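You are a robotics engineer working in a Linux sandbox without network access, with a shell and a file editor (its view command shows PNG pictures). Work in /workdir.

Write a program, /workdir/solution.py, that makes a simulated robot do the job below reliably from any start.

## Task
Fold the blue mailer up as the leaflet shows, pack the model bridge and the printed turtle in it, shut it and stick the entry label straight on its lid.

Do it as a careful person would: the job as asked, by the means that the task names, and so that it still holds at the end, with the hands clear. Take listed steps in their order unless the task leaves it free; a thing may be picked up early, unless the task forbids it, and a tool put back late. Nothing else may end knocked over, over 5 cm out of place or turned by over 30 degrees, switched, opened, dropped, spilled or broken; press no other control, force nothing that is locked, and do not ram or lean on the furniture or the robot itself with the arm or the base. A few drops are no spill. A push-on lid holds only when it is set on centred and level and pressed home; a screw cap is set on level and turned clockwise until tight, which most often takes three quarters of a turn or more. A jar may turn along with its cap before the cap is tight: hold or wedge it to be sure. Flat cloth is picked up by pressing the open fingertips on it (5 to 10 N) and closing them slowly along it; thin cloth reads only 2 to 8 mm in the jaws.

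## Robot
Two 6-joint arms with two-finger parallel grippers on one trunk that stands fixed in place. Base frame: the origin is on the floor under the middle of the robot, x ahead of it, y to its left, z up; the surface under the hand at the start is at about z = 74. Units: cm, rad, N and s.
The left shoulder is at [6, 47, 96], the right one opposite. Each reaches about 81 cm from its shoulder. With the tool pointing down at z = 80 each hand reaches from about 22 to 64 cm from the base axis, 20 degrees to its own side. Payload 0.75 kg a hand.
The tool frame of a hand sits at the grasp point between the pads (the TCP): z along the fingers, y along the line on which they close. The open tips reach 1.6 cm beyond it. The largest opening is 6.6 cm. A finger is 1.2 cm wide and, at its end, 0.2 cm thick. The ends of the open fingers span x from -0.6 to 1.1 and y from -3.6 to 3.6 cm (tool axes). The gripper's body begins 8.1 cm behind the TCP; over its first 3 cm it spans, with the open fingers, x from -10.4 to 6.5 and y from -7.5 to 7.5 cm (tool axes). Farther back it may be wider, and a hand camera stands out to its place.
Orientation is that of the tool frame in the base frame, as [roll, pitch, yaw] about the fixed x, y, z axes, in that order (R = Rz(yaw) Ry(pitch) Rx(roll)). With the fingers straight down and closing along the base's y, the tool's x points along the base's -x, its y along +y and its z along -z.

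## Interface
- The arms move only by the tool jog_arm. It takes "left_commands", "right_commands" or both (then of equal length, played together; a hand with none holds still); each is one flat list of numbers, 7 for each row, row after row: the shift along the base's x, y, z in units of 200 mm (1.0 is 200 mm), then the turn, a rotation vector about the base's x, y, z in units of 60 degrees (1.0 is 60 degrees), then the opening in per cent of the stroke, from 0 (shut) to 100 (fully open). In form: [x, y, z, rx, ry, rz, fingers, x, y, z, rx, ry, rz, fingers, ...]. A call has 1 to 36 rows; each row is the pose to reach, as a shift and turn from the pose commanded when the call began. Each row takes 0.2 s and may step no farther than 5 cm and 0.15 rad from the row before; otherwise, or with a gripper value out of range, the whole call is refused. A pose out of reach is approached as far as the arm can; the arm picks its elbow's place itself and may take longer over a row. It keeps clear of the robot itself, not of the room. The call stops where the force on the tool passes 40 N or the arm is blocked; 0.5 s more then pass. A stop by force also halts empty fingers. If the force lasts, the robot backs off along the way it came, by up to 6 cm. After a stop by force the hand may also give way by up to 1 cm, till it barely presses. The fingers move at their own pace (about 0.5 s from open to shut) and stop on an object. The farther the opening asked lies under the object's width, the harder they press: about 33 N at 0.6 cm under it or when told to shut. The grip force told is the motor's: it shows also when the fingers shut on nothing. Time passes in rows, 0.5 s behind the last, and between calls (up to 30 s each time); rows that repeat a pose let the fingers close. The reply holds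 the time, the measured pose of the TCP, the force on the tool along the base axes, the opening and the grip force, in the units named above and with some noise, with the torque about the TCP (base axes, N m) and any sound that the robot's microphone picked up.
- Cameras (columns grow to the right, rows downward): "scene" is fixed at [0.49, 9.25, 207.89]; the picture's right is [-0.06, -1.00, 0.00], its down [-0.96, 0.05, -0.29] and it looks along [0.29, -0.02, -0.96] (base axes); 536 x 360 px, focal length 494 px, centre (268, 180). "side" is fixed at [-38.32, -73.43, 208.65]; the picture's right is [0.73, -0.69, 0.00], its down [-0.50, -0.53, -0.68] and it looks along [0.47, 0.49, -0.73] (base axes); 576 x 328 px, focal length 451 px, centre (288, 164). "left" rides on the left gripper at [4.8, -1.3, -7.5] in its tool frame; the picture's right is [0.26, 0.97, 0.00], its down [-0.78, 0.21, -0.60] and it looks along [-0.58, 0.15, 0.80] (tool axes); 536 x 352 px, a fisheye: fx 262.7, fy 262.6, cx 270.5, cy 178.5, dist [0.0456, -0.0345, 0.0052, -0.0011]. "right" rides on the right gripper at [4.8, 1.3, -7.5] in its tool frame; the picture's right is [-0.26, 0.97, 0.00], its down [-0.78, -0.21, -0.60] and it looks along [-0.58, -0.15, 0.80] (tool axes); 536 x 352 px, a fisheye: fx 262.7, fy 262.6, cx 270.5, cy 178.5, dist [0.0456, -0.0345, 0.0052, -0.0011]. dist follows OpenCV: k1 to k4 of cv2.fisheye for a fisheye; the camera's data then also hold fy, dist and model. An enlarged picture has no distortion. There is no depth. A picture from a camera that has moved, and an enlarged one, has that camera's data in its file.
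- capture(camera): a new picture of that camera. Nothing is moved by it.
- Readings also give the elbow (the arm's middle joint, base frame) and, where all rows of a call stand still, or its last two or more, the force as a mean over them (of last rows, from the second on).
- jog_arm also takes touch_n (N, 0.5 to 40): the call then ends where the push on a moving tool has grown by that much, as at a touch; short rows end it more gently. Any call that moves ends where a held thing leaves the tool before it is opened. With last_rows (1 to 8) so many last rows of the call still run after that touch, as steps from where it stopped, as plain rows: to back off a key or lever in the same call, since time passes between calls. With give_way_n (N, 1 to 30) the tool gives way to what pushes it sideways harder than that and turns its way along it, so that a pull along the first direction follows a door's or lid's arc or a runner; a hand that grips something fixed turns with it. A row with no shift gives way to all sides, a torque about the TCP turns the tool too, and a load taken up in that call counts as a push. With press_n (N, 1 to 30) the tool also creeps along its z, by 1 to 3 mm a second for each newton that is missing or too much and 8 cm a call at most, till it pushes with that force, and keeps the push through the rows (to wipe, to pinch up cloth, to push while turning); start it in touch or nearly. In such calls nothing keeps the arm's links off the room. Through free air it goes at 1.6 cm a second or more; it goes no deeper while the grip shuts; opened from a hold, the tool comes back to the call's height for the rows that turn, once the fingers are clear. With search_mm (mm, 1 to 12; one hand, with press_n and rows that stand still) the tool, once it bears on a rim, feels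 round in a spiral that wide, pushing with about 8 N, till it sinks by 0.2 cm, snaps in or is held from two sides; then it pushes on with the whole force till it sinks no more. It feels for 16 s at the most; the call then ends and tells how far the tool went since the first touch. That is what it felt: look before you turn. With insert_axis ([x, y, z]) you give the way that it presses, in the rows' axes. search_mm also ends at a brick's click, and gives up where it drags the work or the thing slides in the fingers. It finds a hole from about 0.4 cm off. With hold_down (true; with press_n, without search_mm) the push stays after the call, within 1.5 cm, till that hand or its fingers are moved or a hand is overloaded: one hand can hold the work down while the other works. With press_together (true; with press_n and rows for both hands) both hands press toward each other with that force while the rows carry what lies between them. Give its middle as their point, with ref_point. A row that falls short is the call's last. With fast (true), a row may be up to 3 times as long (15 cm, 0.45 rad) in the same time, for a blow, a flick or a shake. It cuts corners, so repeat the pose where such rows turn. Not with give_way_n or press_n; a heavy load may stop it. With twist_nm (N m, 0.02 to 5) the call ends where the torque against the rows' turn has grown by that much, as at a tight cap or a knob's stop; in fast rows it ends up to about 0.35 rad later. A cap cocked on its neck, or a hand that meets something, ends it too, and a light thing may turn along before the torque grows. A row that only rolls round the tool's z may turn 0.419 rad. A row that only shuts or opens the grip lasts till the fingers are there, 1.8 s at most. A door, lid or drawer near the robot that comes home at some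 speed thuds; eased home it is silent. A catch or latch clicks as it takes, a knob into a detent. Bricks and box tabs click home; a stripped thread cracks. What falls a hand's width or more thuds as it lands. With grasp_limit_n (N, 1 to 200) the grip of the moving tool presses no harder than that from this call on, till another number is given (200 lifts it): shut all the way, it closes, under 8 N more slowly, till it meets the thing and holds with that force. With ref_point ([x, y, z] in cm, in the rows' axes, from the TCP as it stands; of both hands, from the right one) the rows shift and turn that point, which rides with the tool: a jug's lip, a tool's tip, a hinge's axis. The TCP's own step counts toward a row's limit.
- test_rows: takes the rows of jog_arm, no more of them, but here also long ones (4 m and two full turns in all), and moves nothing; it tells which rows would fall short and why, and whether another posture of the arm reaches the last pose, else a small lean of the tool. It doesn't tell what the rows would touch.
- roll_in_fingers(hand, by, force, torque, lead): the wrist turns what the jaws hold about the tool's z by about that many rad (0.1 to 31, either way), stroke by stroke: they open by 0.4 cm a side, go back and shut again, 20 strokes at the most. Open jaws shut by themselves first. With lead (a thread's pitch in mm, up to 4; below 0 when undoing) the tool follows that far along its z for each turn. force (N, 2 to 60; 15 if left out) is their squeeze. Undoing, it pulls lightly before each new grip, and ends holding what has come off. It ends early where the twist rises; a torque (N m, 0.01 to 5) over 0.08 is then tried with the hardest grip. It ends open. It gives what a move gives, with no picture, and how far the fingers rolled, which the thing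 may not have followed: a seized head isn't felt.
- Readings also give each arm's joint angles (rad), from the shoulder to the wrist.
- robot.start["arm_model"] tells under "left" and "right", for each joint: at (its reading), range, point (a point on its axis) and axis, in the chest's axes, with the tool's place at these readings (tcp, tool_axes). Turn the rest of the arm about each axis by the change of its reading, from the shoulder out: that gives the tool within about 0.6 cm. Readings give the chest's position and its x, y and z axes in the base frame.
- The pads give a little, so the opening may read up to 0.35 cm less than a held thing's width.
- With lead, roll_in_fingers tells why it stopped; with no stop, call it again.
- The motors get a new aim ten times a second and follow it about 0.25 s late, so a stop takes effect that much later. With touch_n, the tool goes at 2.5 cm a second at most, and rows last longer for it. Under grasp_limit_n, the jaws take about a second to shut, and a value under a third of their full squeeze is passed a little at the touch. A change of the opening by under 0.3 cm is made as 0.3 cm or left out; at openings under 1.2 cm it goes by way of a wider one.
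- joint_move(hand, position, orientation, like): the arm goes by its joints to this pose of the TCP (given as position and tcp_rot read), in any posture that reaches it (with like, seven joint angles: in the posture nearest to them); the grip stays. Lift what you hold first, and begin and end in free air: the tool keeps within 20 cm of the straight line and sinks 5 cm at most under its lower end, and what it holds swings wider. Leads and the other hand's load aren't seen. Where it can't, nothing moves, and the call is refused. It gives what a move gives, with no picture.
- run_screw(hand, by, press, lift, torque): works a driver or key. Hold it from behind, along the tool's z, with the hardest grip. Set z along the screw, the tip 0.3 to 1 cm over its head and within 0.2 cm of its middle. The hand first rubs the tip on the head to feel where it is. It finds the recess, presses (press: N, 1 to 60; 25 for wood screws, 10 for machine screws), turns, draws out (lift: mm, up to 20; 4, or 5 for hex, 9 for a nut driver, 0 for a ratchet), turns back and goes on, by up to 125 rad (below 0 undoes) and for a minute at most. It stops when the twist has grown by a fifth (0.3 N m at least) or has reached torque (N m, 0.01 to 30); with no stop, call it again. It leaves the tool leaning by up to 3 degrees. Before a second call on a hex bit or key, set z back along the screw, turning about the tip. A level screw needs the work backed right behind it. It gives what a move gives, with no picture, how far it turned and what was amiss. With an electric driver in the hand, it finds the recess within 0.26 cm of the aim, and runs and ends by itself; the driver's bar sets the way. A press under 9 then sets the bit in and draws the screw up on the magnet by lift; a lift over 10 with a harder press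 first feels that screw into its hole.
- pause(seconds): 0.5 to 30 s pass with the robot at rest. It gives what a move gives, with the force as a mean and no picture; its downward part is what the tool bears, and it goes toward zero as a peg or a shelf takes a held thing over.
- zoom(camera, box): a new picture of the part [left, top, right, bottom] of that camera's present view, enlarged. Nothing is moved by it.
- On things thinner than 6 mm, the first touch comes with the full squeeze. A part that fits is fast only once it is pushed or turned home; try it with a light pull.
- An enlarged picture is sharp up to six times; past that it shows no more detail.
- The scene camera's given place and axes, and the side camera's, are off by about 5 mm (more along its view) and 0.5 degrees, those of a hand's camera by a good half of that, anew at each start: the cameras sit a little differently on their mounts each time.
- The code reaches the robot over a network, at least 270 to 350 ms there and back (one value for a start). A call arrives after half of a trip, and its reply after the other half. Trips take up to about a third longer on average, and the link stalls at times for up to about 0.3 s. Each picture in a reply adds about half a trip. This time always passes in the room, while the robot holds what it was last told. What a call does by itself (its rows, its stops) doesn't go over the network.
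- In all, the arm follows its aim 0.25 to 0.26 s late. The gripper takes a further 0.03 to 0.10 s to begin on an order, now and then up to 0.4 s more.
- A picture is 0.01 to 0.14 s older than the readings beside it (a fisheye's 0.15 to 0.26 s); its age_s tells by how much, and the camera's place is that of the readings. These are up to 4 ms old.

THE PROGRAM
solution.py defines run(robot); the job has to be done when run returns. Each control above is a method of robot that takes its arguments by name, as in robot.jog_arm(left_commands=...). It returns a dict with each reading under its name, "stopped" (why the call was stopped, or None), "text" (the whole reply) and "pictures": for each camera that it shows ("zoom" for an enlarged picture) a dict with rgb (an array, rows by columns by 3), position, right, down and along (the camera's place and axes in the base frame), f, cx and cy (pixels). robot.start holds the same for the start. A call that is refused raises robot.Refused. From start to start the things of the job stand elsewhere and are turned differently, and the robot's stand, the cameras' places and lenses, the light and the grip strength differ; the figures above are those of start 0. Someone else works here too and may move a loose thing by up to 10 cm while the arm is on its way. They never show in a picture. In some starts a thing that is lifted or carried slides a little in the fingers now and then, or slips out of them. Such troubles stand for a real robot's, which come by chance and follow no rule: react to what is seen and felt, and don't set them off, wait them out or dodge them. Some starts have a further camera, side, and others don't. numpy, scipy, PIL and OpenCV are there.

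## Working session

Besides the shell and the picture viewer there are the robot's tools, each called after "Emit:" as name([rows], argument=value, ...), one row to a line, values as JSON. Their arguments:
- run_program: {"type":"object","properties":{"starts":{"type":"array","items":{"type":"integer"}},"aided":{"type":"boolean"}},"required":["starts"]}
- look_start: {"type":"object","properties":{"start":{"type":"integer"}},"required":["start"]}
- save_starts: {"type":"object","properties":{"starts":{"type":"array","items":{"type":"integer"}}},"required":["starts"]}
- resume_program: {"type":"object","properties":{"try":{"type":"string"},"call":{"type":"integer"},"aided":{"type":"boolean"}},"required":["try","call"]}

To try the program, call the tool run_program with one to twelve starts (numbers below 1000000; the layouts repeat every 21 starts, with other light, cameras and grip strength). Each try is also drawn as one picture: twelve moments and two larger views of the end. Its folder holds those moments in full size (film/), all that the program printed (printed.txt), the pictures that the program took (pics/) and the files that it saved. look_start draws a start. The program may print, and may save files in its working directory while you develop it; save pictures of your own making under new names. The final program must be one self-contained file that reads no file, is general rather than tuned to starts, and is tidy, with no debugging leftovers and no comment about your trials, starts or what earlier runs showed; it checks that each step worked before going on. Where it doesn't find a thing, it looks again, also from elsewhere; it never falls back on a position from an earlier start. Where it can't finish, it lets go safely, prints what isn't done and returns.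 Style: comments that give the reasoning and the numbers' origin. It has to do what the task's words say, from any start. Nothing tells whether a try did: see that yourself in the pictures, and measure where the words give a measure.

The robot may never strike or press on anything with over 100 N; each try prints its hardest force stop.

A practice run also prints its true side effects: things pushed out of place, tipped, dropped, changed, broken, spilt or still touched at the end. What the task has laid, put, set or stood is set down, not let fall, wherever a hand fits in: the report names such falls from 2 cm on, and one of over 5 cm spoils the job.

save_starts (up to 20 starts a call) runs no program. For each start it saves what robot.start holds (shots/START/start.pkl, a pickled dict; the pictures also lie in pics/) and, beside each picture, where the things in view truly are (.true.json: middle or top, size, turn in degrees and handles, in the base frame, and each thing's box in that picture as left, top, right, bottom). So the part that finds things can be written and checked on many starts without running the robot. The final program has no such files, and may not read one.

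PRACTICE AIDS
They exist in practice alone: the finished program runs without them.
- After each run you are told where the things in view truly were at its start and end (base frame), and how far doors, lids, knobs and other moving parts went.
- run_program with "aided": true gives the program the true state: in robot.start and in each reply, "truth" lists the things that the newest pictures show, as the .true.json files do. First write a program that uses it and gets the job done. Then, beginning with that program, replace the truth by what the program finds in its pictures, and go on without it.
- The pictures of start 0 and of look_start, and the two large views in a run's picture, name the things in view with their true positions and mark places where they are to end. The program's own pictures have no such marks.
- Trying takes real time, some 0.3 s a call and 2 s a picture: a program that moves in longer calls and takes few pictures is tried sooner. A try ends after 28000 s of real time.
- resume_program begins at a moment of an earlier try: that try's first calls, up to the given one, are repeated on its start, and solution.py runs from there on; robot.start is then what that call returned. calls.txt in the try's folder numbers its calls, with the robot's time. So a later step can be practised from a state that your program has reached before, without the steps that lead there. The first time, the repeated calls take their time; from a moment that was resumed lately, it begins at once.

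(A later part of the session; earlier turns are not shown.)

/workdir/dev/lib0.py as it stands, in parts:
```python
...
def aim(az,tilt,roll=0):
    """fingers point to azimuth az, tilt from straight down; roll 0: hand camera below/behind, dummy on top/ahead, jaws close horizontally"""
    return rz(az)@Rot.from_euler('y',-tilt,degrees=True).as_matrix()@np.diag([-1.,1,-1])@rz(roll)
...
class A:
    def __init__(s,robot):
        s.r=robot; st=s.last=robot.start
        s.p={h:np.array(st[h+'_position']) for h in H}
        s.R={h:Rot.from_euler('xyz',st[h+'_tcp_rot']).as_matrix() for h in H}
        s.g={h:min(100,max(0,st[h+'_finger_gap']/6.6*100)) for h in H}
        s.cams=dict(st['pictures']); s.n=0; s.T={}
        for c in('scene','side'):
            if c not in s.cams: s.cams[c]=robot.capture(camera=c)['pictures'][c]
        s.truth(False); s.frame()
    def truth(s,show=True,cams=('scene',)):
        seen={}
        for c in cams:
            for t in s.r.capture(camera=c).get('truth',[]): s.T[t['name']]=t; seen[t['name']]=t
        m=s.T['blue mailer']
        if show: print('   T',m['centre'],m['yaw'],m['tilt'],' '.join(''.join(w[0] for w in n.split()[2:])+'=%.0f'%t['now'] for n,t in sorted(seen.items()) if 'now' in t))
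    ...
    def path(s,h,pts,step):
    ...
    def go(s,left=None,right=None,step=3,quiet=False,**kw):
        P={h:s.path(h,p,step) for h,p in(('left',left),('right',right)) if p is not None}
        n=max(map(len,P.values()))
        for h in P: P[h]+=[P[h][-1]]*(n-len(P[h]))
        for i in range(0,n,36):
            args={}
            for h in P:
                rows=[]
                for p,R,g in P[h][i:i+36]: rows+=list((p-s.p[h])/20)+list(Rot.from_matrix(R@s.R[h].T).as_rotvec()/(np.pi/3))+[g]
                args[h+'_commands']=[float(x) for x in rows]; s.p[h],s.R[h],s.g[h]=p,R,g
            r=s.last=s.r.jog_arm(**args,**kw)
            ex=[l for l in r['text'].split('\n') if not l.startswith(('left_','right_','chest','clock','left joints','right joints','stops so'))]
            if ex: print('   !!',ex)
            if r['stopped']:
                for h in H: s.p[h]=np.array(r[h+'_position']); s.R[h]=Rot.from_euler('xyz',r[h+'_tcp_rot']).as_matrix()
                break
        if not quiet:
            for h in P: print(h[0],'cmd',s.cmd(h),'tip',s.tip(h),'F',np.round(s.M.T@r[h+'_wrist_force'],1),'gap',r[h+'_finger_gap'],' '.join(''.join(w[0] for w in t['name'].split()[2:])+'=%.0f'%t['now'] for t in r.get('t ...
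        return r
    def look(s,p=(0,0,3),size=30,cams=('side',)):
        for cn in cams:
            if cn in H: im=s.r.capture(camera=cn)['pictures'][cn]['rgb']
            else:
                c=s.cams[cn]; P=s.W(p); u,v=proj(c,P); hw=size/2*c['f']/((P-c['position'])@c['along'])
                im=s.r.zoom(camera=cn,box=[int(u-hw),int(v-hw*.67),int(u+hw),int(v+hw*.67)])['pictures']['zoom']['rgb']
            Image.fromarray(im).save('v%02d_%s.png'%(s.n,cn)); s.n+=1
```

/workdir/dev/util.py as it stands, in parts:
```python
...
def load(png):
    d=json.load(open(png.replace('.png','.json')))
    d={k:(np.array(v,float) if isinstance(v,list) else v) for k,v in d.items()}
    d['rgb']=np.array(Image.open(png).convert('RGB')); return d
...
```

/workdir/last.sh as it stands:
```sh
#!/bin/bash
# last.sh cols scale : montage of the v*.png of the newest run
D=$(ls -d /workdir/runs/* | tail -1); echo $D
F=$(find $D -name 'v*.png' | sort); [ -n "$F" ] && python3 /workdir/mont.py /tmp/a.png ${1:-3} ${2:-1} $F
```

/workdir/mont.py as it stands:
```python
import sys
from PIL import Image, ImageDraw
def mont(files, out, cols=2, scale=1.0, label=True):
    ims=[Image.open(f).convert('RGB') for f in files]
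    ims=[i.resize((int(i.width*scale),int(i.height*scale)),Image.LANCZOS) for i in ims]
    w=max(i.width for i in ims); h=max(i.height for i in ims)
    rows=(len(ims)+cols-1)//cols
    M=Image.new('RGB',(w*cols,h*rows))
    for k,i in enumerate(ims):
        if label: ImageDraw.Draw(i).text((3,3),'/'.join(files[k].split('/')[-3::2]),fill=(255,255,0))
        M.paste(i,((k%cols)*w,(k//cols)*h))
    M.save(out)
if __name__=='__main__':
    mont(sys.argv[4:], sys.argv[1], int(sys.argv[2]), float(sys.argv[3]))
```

Emit:
run_program(starts=[19], aided=true)

```text
start 19: the program ran to its end; ended at 34 s after 31 calls; force stops 0; side effects: cp box is still touched; picture: runs/005_start19/film.png
truly, at the start (base frame, cm): blue mailer middle [36.9, 4.8, 74.1], turned -91.0 degrees; model bridge middle [38.9, 35.0, 74.9], turned 71.0 degrees; blue mailer inside top [37.3, 4.8, 74.3], turned -91.0 degrees; printed turtle middle [52.4, 36.6, 74.8], turned 14.0 degrees; entry label middle [50.8, -24.1, 81.5], turned -113.0 degrees; blue mailer right outer wall middle [36.7, -6.9, 74.1], turned to -0.0 degrees (shut 90.0, open 0.0); blue mailer right wall top middle [36.6, -10.1, 74.1], turned to -0.0 degrees (shut 90.0, open 0.0); blue mailer right front ear middle [29.3, -5.5, 74.1], turned to -0.0 degrees (shut 90.0, open 0.0); blue mailer right inner wall middle [36.5, -13.2, 74.1], turned to -0.0 degrees (shut 90.0, open 0.0); blue mailer right back ear middle [44.0, -5.8, 74.1], turned to 0.0 degrees (shut 90.0, open 0.0); blue mailer front wall middle [29.4, 5.0, 74.1], turned to 0.0 degrees (shut 90.0, open 0.0); blue mailer back wall middle [44.4, 4.7, 74.1], turned to -0.0 degrees (shut 90.0, open 0.0); blue mailer left inner wall middle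 [37.2, 22.8, 74.1], turned to -0.0 degrees (shut 90.0, open 0.0); blue mailer right lid wing middle [51.5, -5.2, 74.1], turned to 0.0 degrees (shut 90.0, open 0.0); blue mailer left wall top middle [37.2, 19.7, 74.1], turned to -0.0 degrees (shut 90.0, open 0.0); blue mailer left outer wall middle [37.1, 16.5, 74.1], turned to -0.0 degrees (shut 90.0, open 0.0)
truly, at the end (base frame, cm): blue mailer middle [37.5, 4.9, 74.1], turned -94.0 degrees; model bridge middle [38.9, 35.0, 74.9], turned 71.0 degrees; blue mailer inside top [37.9, 4.9, 74.3], turned -94.0 degrees; printed turtle middle [52.4, 36.6, 74.8], turned 14.0 degrees; entry label middle [50.8, -24.1, 81.5], turned -113.0 degrees; blue mailer left inner wall middle [38.7, 22.9, 74.2], turned to 0.1 degrees (shut 90.0, open 0.0); blue mailer left wall top middle [38.5, 19.8, 74.2], turned to 0.0 degrees (shut 90.0, open 0.0); blue mailer left outer wall middle [38.3, 16.6, 74.2], turned to 0.0 degrees (shut 90.0, open 0.0); blue mailer front wall middle [30.1, 5.4, 74.2], turned to 0.0 degrees (shut 90.0, open 0.0); blue mailer right outer wall middle [36.8, -6.7, 74.2], turned to 0.0 degrees (shut 90.0, open 0.0); blue mailer back wall middle [45.0, 4.4, 74.2], turned to 0.0 degrees (shut 90.0, open 0.0); blue mailer right front ear middle [29.5, -5.1, 74.2], turned to 0.0 degrees (shut 90.0, open 0.0); blue mailer left front ear middle [30.9, 15.9, 74.2], turned to 0.0 degrees (shut 90.0, open 0.0); blue mailer right back ear middle [44.2, -6.0, 74.2], turned to 0.0 degrees (shut 90.0, open 0.0); blue mailer left back ear middle [45.5, 14.9, 74.2], turned to 0.0 degrees (shut 90.0, open 0.0); blue mailer right wall top middle [36.6, -9.9, 74.2], turned to -0.0 degrees (shut 90.0, open 0.0)
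truly, parts that move: blue mailer right outer wall turns from 90 (shut) to 0 (open) degrees: -0 at the start, -0 to -0 on the way, 0 at the end; blue mailer right wall top turns from 90 (shut) to 0 (open) degrees: -0 at the start, -0 to -0 on the way, -0 at the end; blue mailer right front ear turns from 90 (shut) to 0 (open) degrees: -0 at the start, -0 to -0 on the way, 0 at the end; blue mailer right inner wall turns from 90 (shut) to 0 (open) degrees: -0 at the start, -0 to -0 on the way, -0 at the end; blue mailer right back ear turns from 90 (shut) to 0 (open) degrees: 0 at the start, 0 to 0 on the way, 0 at the end; blue mailer front wall turns from 90 (shut) to 0 (open) degrees: 0 at the start, 0 to 0 on the way, 0 at the end; blue mailer back wall turns from 90 (shut) to 0 (open) degrees: -0 at the start, -0 to -0 on the way, 0 at the end; blue mailer left inner wall turns from 90 (shut) to 0 (open) degrees: -0 at the start, -0 to 0.1 on the way, 0.1 at the end
64] F [ 1.7  6.7 -1.2] gap 0.0 
r cmd [ 3. -0. 15.] tip [ 3.04 -0.24 15.5 ] F [-1.6  0.9  2.8] gap 0.0 
l cmd [-22.5   2.5   2. ] tip [-22.69   2.05   2.41] F [-1.3 -2.2  2.8] gap 0.0 
r cmd [ 3. -0.  2.] tip [ 3.11 -0.39  2.45] F [ 2.1 -1.2  2.3] gap 0.0 
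l cmd [-22.5   2.5   1.2] tip [-22.67   1.93   1.56] F [-1.3 -3.5  2. ] gap 0.0 
r cmd [ 3.  -0.   1.2] tip [ 3.26 -0.52  1.45] F [ 2.8 -2.   3.4] gap 0.0 
l cmd [-22.5   2.5   0.6] tip [-22.62   1.85   0.9 ] F [-2.  -3.2  3. ] gap 0.0 
r cmd [ 3.  -0.   0.6] tip [ 3.26 -0.53  0.82] F [ 3.3 -2.3  2.8] gap 0.0 
l cmd [-22.5   2.5   0.3] tip [-22.61   1.82   0.58] F [-0.8 -4.2  3. ] gap 0.0 
r cmd [ 3.  -0.   0.3] tip [ 3.2  -0.51  0.72] F [ 3.7 -3.1  4.6] gap 0.0 
l cmd [-22.5   2.5   0. ] tip [-22.62   1.79   0.33] F [-1.7 -4.   3.9] gap 0.0 
r cmd [ 3. -0.  0.] tip [ 3.09 -0.44  0.7 ] F [ 7.3 -4.9 12.2] gap 0.0 
l cmd [-22.5   2.5  -0.3] tip [-22.61   1.82   0.17] F [-2.2 -6.8  7.3] gap 0.0 
r cmd [ 3.  -0.  -0.3] tip [ 3.03 -0.36  0.72] F [ 6.5 -4.3 11.8] gap 0.0 
r cmd [ 3.  -0.  -0.8] tip [ 2.82 -0.23  0.69] F [ 8.  -7.  16.7] gap 0.0 
l cmd [-22.    2.5  -0.3] tip [-22.56   1.89   0.17] F [-5.3 -7.1  9.1] gap 0.0 
l cmd [-21.    2.5  -0.3] tip [-22.39   2.1    0.14] F [-13.1  -8.9  16.6] gap 0.0 
l cmd [-20.5   2.5  -0.3] tip [-22.11   2.4    0.14] F [-14.2 -10.4  15.8] gap 0.0 
l cmd [-20.    2.5  -0.3] tip [-21.82   2.62   0.14] F [-14.9  -9.6  16.3] gap 0.0 
l cmd [-19.5   2.5  -0.3] tip [-21.55   2.76   0.12] F [-15.4  -7.8  15.6] gap 0.0 
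l cmd [-19.    2.5  -0.3] tip [-21.15   2.93   0.12] F [-14.5  -7.1  15.7] gap 0.0 
l cmd [-18.5   2.5  -0.3] tip [-20.78   3.39   0.13] F [-11.6  -3.1   8.3] gap 0.0 
   T [37.5, 4.9, 74.1] -94.0 0 bw=0 fw=0 lbe=0 lfe=0 liw=-0 low=0 lwt=0 rbe=0 rfe=0 row=0 rwt=-0
l cmd [-18.5   2.5   0.5] tip [-20.77   3.21   0.14] F [-9.4  2.4  1.1] gap 0.0 
   T [37.5, 4.9, 74.1] -94.0 0 bw=0 fw=0 lbe=0 lfe=0 liw=-0 low=0 lwt=0 rbe=0 rfe=0 row=0 rwt=-0
l cmd [-18.5   2.5   1.5] tip [-18.59   1.96   1.  ] F [ 2.3  4.4 -5.6] gap 0.0 
   T [37.5, 4.9, 74.1] -94.0 0 bw=0 fw=0 lbe=0 lfe=0 liw=0 low=0 lwt=0 rbe=0 rfe=0 row=0 rwt=-0
l cmd [-18.    2.5   2.5] tip [-18.37   1.96   1.87] F [ 0.8  1.8 -5.3] gap 0.0 
   T [37.5, 4.9, 74.1] -94.0 0 bw=0 fw=0 lbe=0 lfe=0 liw=0 low=0 lwt=0 rbe=0 rfe=0 row=0 rwt=-0
l cmd [-17.    2.5   3. ] tip [-17.34   1.52   2.31] F [-0.3 -0.3 -4.9] gap 0.0 
   T [37.5, 4.9, 74.1] -94.0 0 bw=0 fw=0 lbe=0 lfe=0 liw=0 low=0 lwt=0 rbe=0 rfe=0 row=0 rwt=-0
```

```bash
cd /workdir; ./last.sh 3 0.8
```

```text
/workdir/runs/005_start19
```

View /tmp/a.png

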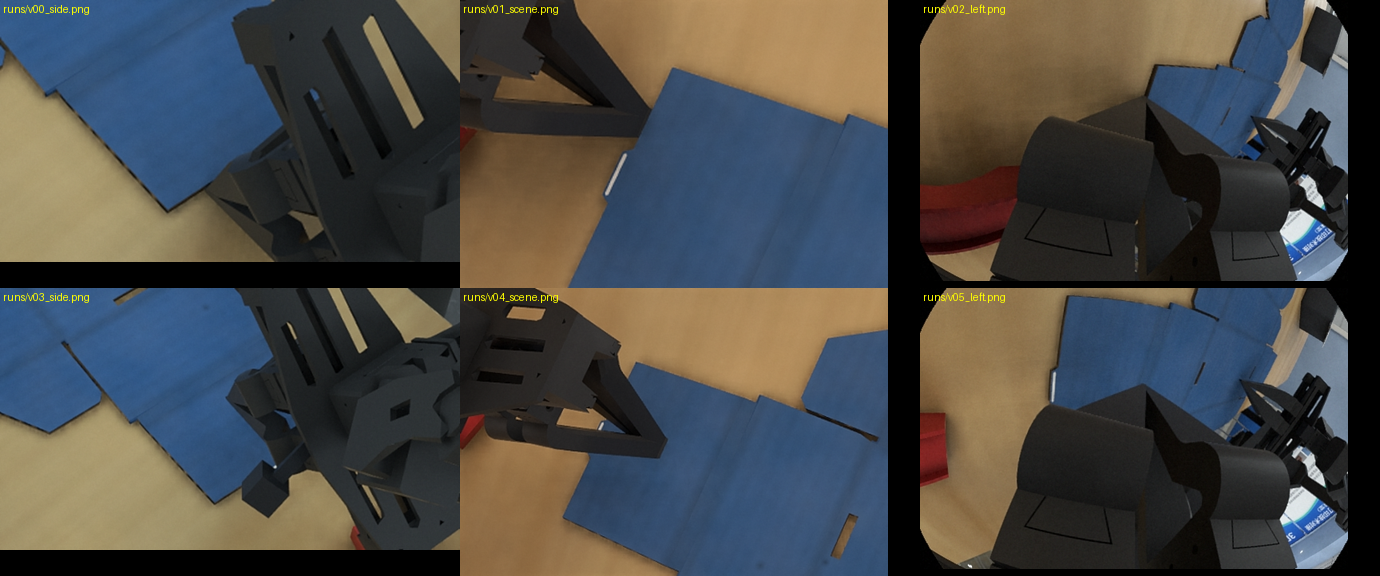

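```bash
cd /workdir; python3 - <<'EOF'
s=open('/workdir/dev/lib0.py').read()
s=s.replace("@TIP","@s.pt[h]").replace("s.n=0; s.T={}","s.n=0; s.T={}; s.pt={h:TIP for h in H}; s.log=[]")
s=s.replace("            ex=[l for","            s.log.append((dict(s.p),dict(s.R),{k:v for k,v in r.items() if k not in('pictures','truth','text')},list(P)))\n            ex=[l for")
s+='''    def save(s):
        import pickle; pickle.dump((s.r.start.get('arm_model'),s.log),open('log.pkl','wb'))
'''
open('/workdir/dev/lib0.py','w').write(s)
EOF
cat > dev/e.py <<'EOF'
def run(robot):
    a=A(robot)
    rng=np.random.default_rng(0)
    a.go(right=[((12,0,15),aim(160,35,0),0)],left=[((-12,2,15),aim(0,30,90),30)])
    for i in range(40):
        a.go(quiet=True,right=[((12,0,15)+rng.uniform(-3,3,3),aim(160+rng.uniform(-20,20),35+rng.uniform(-15,15),rng.uniform(-20,20)))],left=[((-12,0,15)+rng.uniform(-3,3,3),aim(rng.uniform(-20,20),30+rng.uniform(-15,15),90+rng.uniform(-20,20)))])
    R=aim(0,28,90); print(R)
    a.pt['left']=np.array([.25,-np.sign(R[2,1])*1.0,1.6])
    a.go(right=[((3,0,15),aim(160,35,0),0)],left=[((-23,2,15),R,30)])
    a.go(right=[(3,0,2)],left=[(-21.3,2.5,2)])
    for z in (0.6,0,-0.2):
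        a.go(right=[(3,0,z)],left=[(-21.3,2.5,z)])
    a.go(right=[(3,0,-0.5)])
    for u in (20.8,20.3,19.8):
        a.go(left=[(-u,2.5,0)])
    a.look((-20,2,1),10,('scene','left'))
    for u,z in ((19.8,0.4),(19.8,0.8),(19.7,1.2),(19.5,1.8),(19,2.5),(18,3)):
        a.go(left=[(-u,2.5,z)],step=0.2); a.truth()
    a.look((-18,2,1),20,('left',))
    a.save()
EOF
cat dev/lib0.py dev/e.py > solution.py
```

```text
(no output)
```

Emit:
run_program(starts=[19], aided=true)

```text
start 19: the program ran to its end; ended at 101 s after 66 calls; force stops 0; side effects: none; picture: runs/006_start19/film.png
truly, at the start (base frame, cm): blue mailer middle [36.9, 4.8, 74.1], turned -91.0 degrees; model bridge middle [38.9, 35.0, 74.9], turned 71.0 degrees; blue mailer inside top [37.3, 4.8, 74.3], turned -91.0 degrees; printed turtle middle [52.4, 36.6, 74.8], turned 14.0 degrees; entry label middle [50.8, -24.1, 81.5], turned -113.0 degrees; blue mailer right outer wall middle [36.7, -6.9, 74.1], turned to -0.0 degrees (shut 90.0, open 0.0); blue mailer right wall top middle [36.6, -10.1, 74.1], turned to -0.0 degrees (shut 90.0, open 0.0); blue mailer right front ear middle [29.3, -5.5, 74.1], turned to -0.0 degrees (shut 90.0, open 0.0); blue mailer right inner wall middle [36.5, -13.2, 74.1], turned to -0.0 degrees (shut 90.0, open 0.0); blue mailer right back ear middle [44.0, -5.8, 74.1], turned to 0.0 degrees (shut 90.0, open 0.0); blue mailer front wall middle [29.4, 5.0, 74.1], turned to 0.0 degrees (shut 90.0, open 0.0); blue mailer back wall middle [44.4, 4.7, 74.1], turned to -0.0 degrees (shut 90.0, open 0.0); blue mailer left inner wall middle [37.2, 22.8, 74.1], turned to -0.0 degrees (shut 90.0, open 0.0); blue mailer right lid wing middle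 [51.5, -5.2, 74.1], turned to 0.0 degrees (shut 90.0, open 0.0); blue mailer left wall top middle [37.2, 19.7, 74.1], turned to -0.0 degrees (shut 90.0, open 0.0); blue mailer left outer wall middle [37.1, 16.5, 74.1], turned to -0.0 degrees (shut 90.0, open 0.0)
truly, at the end (base frame, cm): blue mailer middle [36.9, 4.8, 74.1], turned -91.0 degrees; model bridge middle [38.9, 35.0, 74.9], turned 71.0 degrees; blue mailer inside top [37.3, 4.8, 74.3], turned -91.0 degrees; printed turtle middle [52.4, 36.6, 74.8], turned 14.0 degrees; entry label middle [50.8, -24.1, 81.5], turned -113.0 degrees; blue mailer left inner wall middle [37.2, 22.8, 74.1], turned to -0.0 degrees (shut 90.0, open 0.0); blue mailer left wall top middle [37.2, 19.7, 74.1], turned to -0.0 degrees (shut 90.0, open 0.0); blue mailer left outer wall middle [37.1, 16.5, 74.1], turned to -0.0 degrees (shut 90.0, open 0.0); blue mailer right outer wall middle [36.7, -6.9, 74.1], turned to -0.0 degrees (shut 90.0, open 0.0); blue mailer front wall middle [29.4, 5.0, 74.1], turned to 0.0 degrees (shut 90.0, open 0.0); blue mailer left back ear middle [44.4, 15.2, 74.1], turned to 0.0 degrees (shut 90.0, open 0.0); blue mailer back wall middle [44.4, 4.7, 74.1], turned to -0.0 degrees (shut 90.0, open 0.0); blue mailer right front ear middle [29.3, -5.5, 74.1], turned to -0.0 degrees (shut 90.0, open 0.0); blue mailer right back ear middle [44.0, -5.8, 74.1], turned to 0.0 degrees (shut 90.0, open 0.0); blue mailer right wall top middle [36.6, -10.1, 74.1], turned to -0.0 degrees (shut 90.0, open 0.0); blue mailer left front ear middle [29.7, 15.5, 74.1], turned to -0.0 degrees (shut 90.0, open 0.0)
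truly, parts that move: blue mailer right outer wall turns from 90 (shut) to 0 (open) degrees: -0 at the start, -0 to -0 on the way, -0 at the end; blue mailer right wall top turns from 90 (shut) to 0 (open) degrees: -0 at the start, -0 to -0 on the way, -0 at the end; blue mailer right front ear turns from 90 (shut) to 0 (open) degrees: -0 at the start, -0 to -0 on the way, -0 at the end; blue mailer right inner wall turns from 90 (shut) to 0 (open) degrees: -0 at the start, -0 to -0 on the way, -0 at the end; blue mailer right back ear turns from 90 (shut) to 0 (open) degrees: 0 at the start, 0 to 0 on the way, 0 at the end; blue mailer front wall turns from 90 (shut) to 0 (open) degrees: 0 at the start, 0 to 0 on the way, 0 at the end; blue mailer back wall turns from 90 (shut) to 0 (open) degrees: -0 at the start, -0 to -0 on the way, -0 at the end; blue mailer left inner wall turns from 90 (shut) to 0 (open) degrees: -0 at the start, -0 to -0 on the way, -0 at the end
m can: row 2 (row 2: joint 6 at its end (1 is at the shoulder); short by 0.5 cm and 0.052 rad)']
   !! ['left hand out of reach, approached as far as the arm can: row 1 (row 1: joint 6 at its end (1 is at the shoulder); short by 0.5 cm and 0.087 rad)']
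[[-0.    0.88  0.47]
 [ 1.    0.    0.  ]
 [-0.    0.47 -0.88]]
l cmd [-23.   2.  15.] tip [-22.89   4.28  14.76] F [ 2.1  7.4 -1.2] gap 1.95 
r cmd [ 3. -0. 15.] tip [ 4.35  0.08 17.84] F [ 7.7 -5.9 -1. ] gap 0.0 
l cmd [-21.3   2.5   2. ] tip [-21.35   4.95   2.64] F [0.2 0.5 2.3] gap 1.95 
r cmd [ 3. -0.  2.] tip [4.18 0.1  5.38] F [-1.4  1.1  2.3] gap 0.0 
l cmd [-21.3   2.5   0.6] tip [-21.34   4.96   1.2 ] F [-0.1  1.1  2.2] gap 1.95 
r cmd [ 3.  -0.   0.6] tip [4.16 0.07 4.05] F [-1.5  1.1  2.3] gap 0.0 
l cmd [-21.3   2.5   0. ] tip [-21.3    4.92   0.73] F [1.4 2.1 3.2] gap 1.95 
r cmd [ 3. -0.  0.] tip [4.19 0.04 3.38] F [-1.2 -0.3  2.7] gap 0.0 
l cmd [-21.3   2.5  -0.2] tip [-21.33   4.91   0.49] F [-0.6  2.1  2.7] gap 1.95 
r cmd [ 3.  -0.  -0.2] tip [4.22 0.01 3.07] F [ 0.4 -0.4  2.3] gap 0.0 
r cmd [ 3.  -0.  -0.5] tip [4.15 0.08 2.98] F [-1.6  1.3  2.4] gap 0.0 
l cmd [-20.8   2.5   0. ] tip [-20.89   4.66   0.49] F [-1.3 -2.   2.2] gap 1.95 
l cmd [-20.3   2.5   0. ] tip [-20.47   4.56   0.44] F [-2.  -5.1  2.7] gap 1.95 
l cmd [-19.8   2.5   0. ] tip [-19.95   4.46   0.4 ] F [-2.1 -4.8  1.6] gap 1.95 
l cmd [-19.8   2.5   0.4] tip [-19.95   4.4    0.42] F [-1.6 -4.  -0.9] gap 1.95 
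   T [36.9, 4.8, 74.1] -91.0 0 bw=-0 fw=0 lbe=0 liw=-0 low=-0 lwt=-0 rbe=0 rfe=-0 riw=-0 row=-0 rwt=-0
l cmd [-19.8   2.5   0.8] tip [-20.02   4.3    0.42] F [-0.9 -1.  -3. ] gap 1.95 
   T [36.9, 4.8, 74.1] -91.0 0 bw=-0 fw=0 lbe=0 liw=-0 low=-0 lwt=-0 rbe=0 rfe=-0 riw=-0 row=-0 rwt=-0
l cmd [-19.7   2.5   1.2] tip [-20.01   4.03   0.4 ] F [ 0.5 -0.2 -5.4] gap 1.95 
   T [36.9, 4.8, 74.1] -91.0 0 bw=-0 fw=0 lbe=0 liw=-0 low=-0 lwt=-0 rbe=0 rfe=-0 riw=-0 row=-0 rwt=-0
l cmd [-19.5   2.5   1.8] tip [-19.78   4.04   1.  ] F [-0.8 -0.6 -4.8] gap 1.95 
   T [36.9, 4.8, 74.1] -91.0 0 bw=-0 fw=0 lbe=0 lfe=-0 liw=-0 low=-0 lwt=-0 rbe=0 rfe=-0 row=-0 rwt=-0
l cmd [-19.    2.5   2.5] tip [-19.34   4.14   1.76] F [-0.1 -1.3 -5.1] gap 1.95 
   T [36.9, 4.8, 74.1] -91.0 0 bw=-0 fw=0 lbe=0 lfe=-0 liw=-0 low=-0 lwt=-0 rbe=0 rfe=-0 row=-0 rwt=-0
l cmd [-18.    2.5   3. ] tip [-18.29   4.18   2.27] F [ 0.  -1.2 -4.5] gap 1.95 
   T [36.9, 4.8, 74.1] -91.0 0 bw=-0 fw=0 lbe=0 lfe=-0 liw=-0 low=-0 lwt=-0 rbe=0 rfe=-0 row=-0 rwt=-0
```

```bash
cd /workdir; ./last.sh 3 0.8
```

```text
/workdir/runs/006_start19
```

View /tmp/a.png

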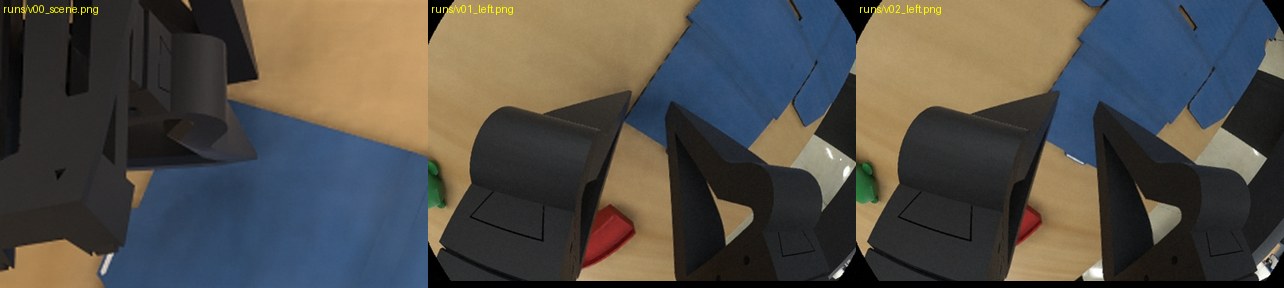

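```bash
cd /workdir; grep '!!' runs/006_start19/printed.txt | cut -c1-230 | head -8; cat > dev/kin.py <<'EOF'
import numpy as np
from scipy.spatial.transform import Rotation as Rot
def rod(ax,a):
    x,y,z=ax; K=np.array([[0,-z,y],[z,0,-x],[-y,x,0]]); return np.eye(3)+np.sin(a)*K+(1-np.cos(a))*K@K
J6=[0,1,3,4,5,6]
class Kin:
    def __init__(s,m,chest=(0,0,96)):
        s.at=np.array(m['at'])[J6]; s.rng=np.array(m['range'])[J6]; s.pt=np.array(m['point'])[J6]+chest
        ax=np.array(m['axis'])[J6]; s.ax=ax/np.linalg.norm(ax,axis=1)[:,None]; s.tcp=np.array(m['tcp'])+chest; s.R0=Rot.from_matrix(np.array(m['tool_axes']).T).as_matrix()
    def fk(s,q):
        R=np.eye(3); t=np.zeros(3); A=[];P=[]
        for a,p,d in zip(s.ax,s.pt,q-s.at):
            A.append(R@a); P.append(R@p+t); r=rod(a,d); t=t+R@(p-r@p); R=R@r
        x=R@s.tcp+t; A=np.array(A); P=np.array(P)
        return x,R@s.R0,np.vstack([np.cross(A,x-P).T,A.T])
    def ik(s,p,R,q):
        q=np.array(q,float)
        for i in range(50):
            x,r,J=s.fk(q); e=np.r_[p-x,Rot.from_matrix(R@r.T).as_rotvec()]
            if np.abs(e).max()<1e-5: break
            dq=np.linalg.solve(J,e); q+=dq*min(1,.3/np.abs(dq).max())
        return q
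EOF
cat > /tmp/t.py <<'EOF'
import sys,pickle; sys.path.insert(0,'/workdir/dev')
from kin import *
np.set_printoptions(suppress=True,precision=2,linewidth=220)
m,log=pickle.load(open('/workdir/runs/006_start19/log.pkl','rb'))
for h in('left','right'):
    k=Kin(m[h]); qp=None
    for p,R,r,mv in log[:12]:
        q=np.array(r[h+'_joint angles'])[J6]; x,Rm,J=k.fk(q)
        q=k.ik(np.array(r[h+'_position']),Rot.from_euler('xyz',r[h+'_tcp_rot']).as_matrix(),q)
        qc=k.ik(p[h],R[h],q); J[:3]/=100
        tau=-J.T@np.r_[r[h+'_wrist_force'],r[h+'_torque']]
        print(h[0],x-r[h+'_position'],'q',q,'dq',np.round((q-qp)*100) if qp is not None else '','e',np.round((qc-q)*1000),'tau',tau); qp=q
EOF
python3 /tmp/t.py
```

```text
   !! ['left hand out of reach, approached as far as the arm can: row 24 (row 24: joint 6 at its end (1 is at the shoulder); short by 0.7 cm and 0.122 rad)']
   !! ['left hand out of reach, approached as far as the arm can: row 1 (row 1: joint 6 at its end (1 is at the shoulder); short by 0.3 cm and 0.07 rad)']
   !! ['left hand out of reach, approached as far as the arm can: row 2 (row 2: joint 6 at its end (1 is at the shoulder); short by 0.5 cm and 0.052 rad)']
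   !! ['left hand out of reach, approached as far as the arm can: row 1 (row 1: joint 6 at its end (1 is at the shoulder); short by 0.5 cm and 0.087 rad)']
l [ 0.01  0.02 -0.01] q [0.51 0.25 1.82 0.58 0.99 3.06] dq  e [  24.  -11.   72.   47. -156.  210.] tau [ 0.06  0.43  1.43 -0.19  0.58  0.08]
l [-0.05 -0.06  0.07] q [0.5  0.25 1.85 0.63 0.96 3.06] dq [-1. -0.  3.  5. -3.  0.] e [  59. -108.  252.  324. -416.  526.] tau [ 0.62 -0.06  1.73 -0.13  1.05  0.05]
l [0.03 0.03 0.05] q [0.53 0.33 1.78 0.42 1.11 2.27] dq [  2.   8.  -7. -21.  16. -79.] e [ -61.  -23.  171.  369. -189.  449.] tau [-0.27 -0.79 -2.3   0.29 -1.02 -0.03]
l [-0.02  0.02 -0.02] q [0.6  0.31 1.8  0.41 1.02 2.96] dq [ 7. -1.  1. -1. -9. 69.] e [  20. -111.  251.  283. -403.  551.] tau [ 1.06 -0.47  1.85  0.01  1.36 -0.03]
l [-0.    0.    0.03] q [0.65 0.3  1.75 0.24 1.1  3.06] dq [  5.  -1.  -4. -16.   8.  10.] e [  37. -135.  220.   92. -385.  719.] tau [-0.17 -1.64 -0.84  0.04  0.26 -0.01]
l [0.01 0.01 0.01] q [0.65 0.3  1.75 0.25 1.1  3.06] dq [-1. -0.  0.  1.  0.  0.] e [  16. -181.  273.  119. -365. 1004.] tau [ 0.44 -0.88  0.92  0.18  1.06  0.03]
l [0.05 0.04 0.02] q [0.51 0.36 1.68 0.38 1.08 1.8 ] dq [ -14.    6.   -7.   13.   -3. -126.] e [-86. -25. 131. 319. -45. 796.] tau [-0.73 -0.73 -2.25  0.14 -1.13  0.01]
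l [0.02 0.01 0.02] q [0.67 0.32 1.68 0.3  1.04 2.36] dq [16. -4. -0. -8. -3. 56.] e [ -57. -124.  222.  323. -226.  793.] tau [ 0.11 -1.37 -0.31  0.01  0.24 -0.03]
l [-0.02  0.07 -0.04] q [0.59 0.33 1.87 0.61 0.65 2.11] dq [ -9.   0.  19.  32. -40. -25.] e [ -44.  -34.  212.  680. -102.  405.] tau [-0.22  1.04  1.03 -0.19  0.09  0.02]
l [0.01 0.   0.03] q [0.64 0.39 1.64 0.25 0.99 2.28] dq [  5.   6. -23. -37.  35.  17.] e [ -59.  -85.  206.  339. -199.  773.] tau [-0.23 -0.34 -2.24  0.09 -1.31 -0.04]
l [-0.03  0.05 -0.04] q [0.53 0.39 1.56 0.53 1.29 2.34] dq [-11.   0.  -7.  28.  29.   6.] e [ -47. -113.  257.  281. -213.  853.] tau [-0.96 -0.1  -1.85  0.16 -1.2  -0.03]
l [0.01 0.05 0.04] q [0.64 0.38 1.73 0.39 1.01 2.27] dq [ 12.  -1.  17. -13. -28.  -7.] e [ -51. -106.  227.  352. -205.  757.] tau [ 0.69 -0.54  1.91 -0.14  1.42 -0.03]
r [-0.02  0.01  0.06] q [ 0.82  0.26  1.88  0.53  0.49 -0.81] dq  e [  7.  10.   4. -36. -27.  37.] tau [-0.09  1.23  1.41 -0.11  0.32  0.05]
r [ 0.06 -0.06  0.  ] q [ 0.83  0.26  1.94  0.56  0.39 -0.72] dq [  1.  -0.   6.   2. -10.   9.] e [  122.    -7.   189. -2332.  -331.  2846.] tau [ 0.39  0.09  1.79 -0.03  0.83  0.06]
r [0.03 0.03 0.04] q [ 0.83  0.15  1.94  0.47  0.53 -0.96] dq [ -0. -11.   0.  -9.  14. -24.] e [  88.  -50.  241.  217. -461.  258.] tau [ 0.13 -1.43 -0.29  0.01  0.3  -0.04]
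r [-0.04 -0.    0.01] q [ 0.7   0.35  1.54  0.57  1.09 -1.45] dq [-12.  20. -41.  10.  55. -49.] e [   6. -106.  318.  262. -380.  159.] tau [-0.71 -0.72 -2.41  0.36 -1.33 -0.01]
r [-0.03 -0.03 -0.11] q [ 0.74  0.35  1.52  0.42  0.98 -1.22] dq [  4.   0.  -2. -15. -11.  22.] e [  67. -103.  309.  -21. -511.  494.] tau [-0.01 -0.81 -1.44  0.19 -0.8   0.01]
r [-0.   -0.06 -0.05] q [ 0.77  0.35  1.57  0.42  0.85 -1.27] dq [  3.  -0.   5.  -1. -13.  -5.] e [  96.  -79.  350.  227. -663.  218.] tau [ 0.25  0.52  2.61 -0.28  1.45  0.01]
r [ 0.07 -0.02  0.07] q [ 0.77  0.43  1.53  0.46  1.12 -1.06] dq [-1.  8. -5.  4. 27. 21.] e [ 106. -104.  317.  -85. -587.  509.] tau [-0.64 -0.88 -2.35  0.32 -1.2   0.  ]
r [ 0.   -0.01 -0.01] q [ 0.65  0.42  1.56  0.67  0.99 -1.02] dq [-12.  -1.   3.  22. -13.   4.] e [ 136. -113.  296.  -64. -584.  504.] tau [ 0.99 -0.18  2.34 -0.26  1.61  0.01]
r [-0.03 -0.    0.02] q [ 0.73  0.61  1.1   0.38  1.52 -1.12] dq [  8.  19. -46. -29.  53. -10.] e [  63. -209.  459.  -39. -622.  396.] tau [-0.46 -1.07 -2.68  0.28 -1.79 -0.  ]
r [-0.01  0.02 -0.  ] q [ 0.73  0.59  1.13  0.38  1.38 -1.43] dq [  0.  -2.   4.   1. -15. -31.] e [  28. -213.  494.  170. -647.  228.] tau [ 0.98  0.15  2.93 -0.08  2.46  0.03]
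r [ 0.02 -0.   -0.01] q [ 0.83  0.38  1.54  0.27  0.86 -1.01] dq [ 10. -21.  41. -11. -51.  42.] e [ 116.  -80.  331. -458. -613.  904.] tau [ 0.36 -0.15  2.59 -0.15  1.73 -0.01]
r [-0.06  0.02 -0.04] q [ 0.8   0.45  1.29  0.3   1.34 -1.16] dq [ -3.   7. -26.   3.  48. -14.] e [  61. -168.  418.  -28. -623.  422.] tau [-0.23 -0.79 -2.51  0.33 -1.58  0.01]
```

```bash
cd /workdir; python3 - <<'EOF'
s=open('/workdir/dev/lib0.py').read()
s=s.replace("s.log=[]","""s.log=[]; s.k={h:Kin(st['arm_model'][h]) for h in H}; s.q={h:np.array(st[h+'_joint angles'])[J6] for h in H}""")
s=s.replace("        n=max(map(len,P.values()))\n","""        Q={}
        for h in P:
            q=s.q[h]; k=s.k[h]
            for p,R,g in P[h]:
                q1=k.ik(p,R,q)
                if np.linalg.norm(k.fk(q1)[0]-p)>.05 or (q1<k.rng[:,0]+.03).any() or (q1>k.rng[:,1]-.03).any() or np.abs(q1-q).max()>1: raise ValueError('reach %s %s %s'%(h,p,q1))
                q=q1
            Q[h]=q
        s.q.update(Q)
        n=max(map(len,P.values()))
""")
open('/workdir/dev/lib0.py','w').write(s)
EOF
cat > dev/e.py <<'EOF'
def run(robot):
    a=A(robot)
    rng=np.random.default_rng(0)
    park={'right':((25,-5,25),aim(110,10,0),0),'left':((-25,-5,25),aim(70,10,0),0)}
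    a.go(right=[park['right']],left=[park['left']],quiet=True)
    import pickle
    pics=[]
    for h,sg in(('left',-1),('right',1)):
        n=0
        while n<26:
            p=np.array((sg*rng.uniform(0,15),rng.uniform(-3,15),rng.uniform(4,12)))
            R=aim(90+sg*rng.uniform(30,100),rng.uniform(5,45),sg*rng.uniform(0,100))
            try:
                a.go(quiet=True,**{h:[(p,R,[0,50,100][n%3])]})
            except ValueError: continue
            n+=1; pics.append((h,len(a.log)-1,robot.capture(camera=h)['pictures'][h]))
            for j in range(2):
                try: a.go(quiet=True,step=.7,**{h:[(p+rng.uniform(-1.5,1.5,3),R)]})
                except ValueError: pass
            if n%3==0: pics.append((h,len(a.log)-1,robot.capture(camera=h)['pictures'][h]))
        try: a.go(quiet=True,**{h:[park[h]]})
        except ValueError: a.go(quiet=True,**{h:[park[h][0]]})
    a.save(); a.truth(); pickle.dump((a.T,pics),open('pics.pkl','wb'))
EOF
cat dev/kin.py dev/lib0.py dev/e.py > solution.py
```

```text
(no output)
```

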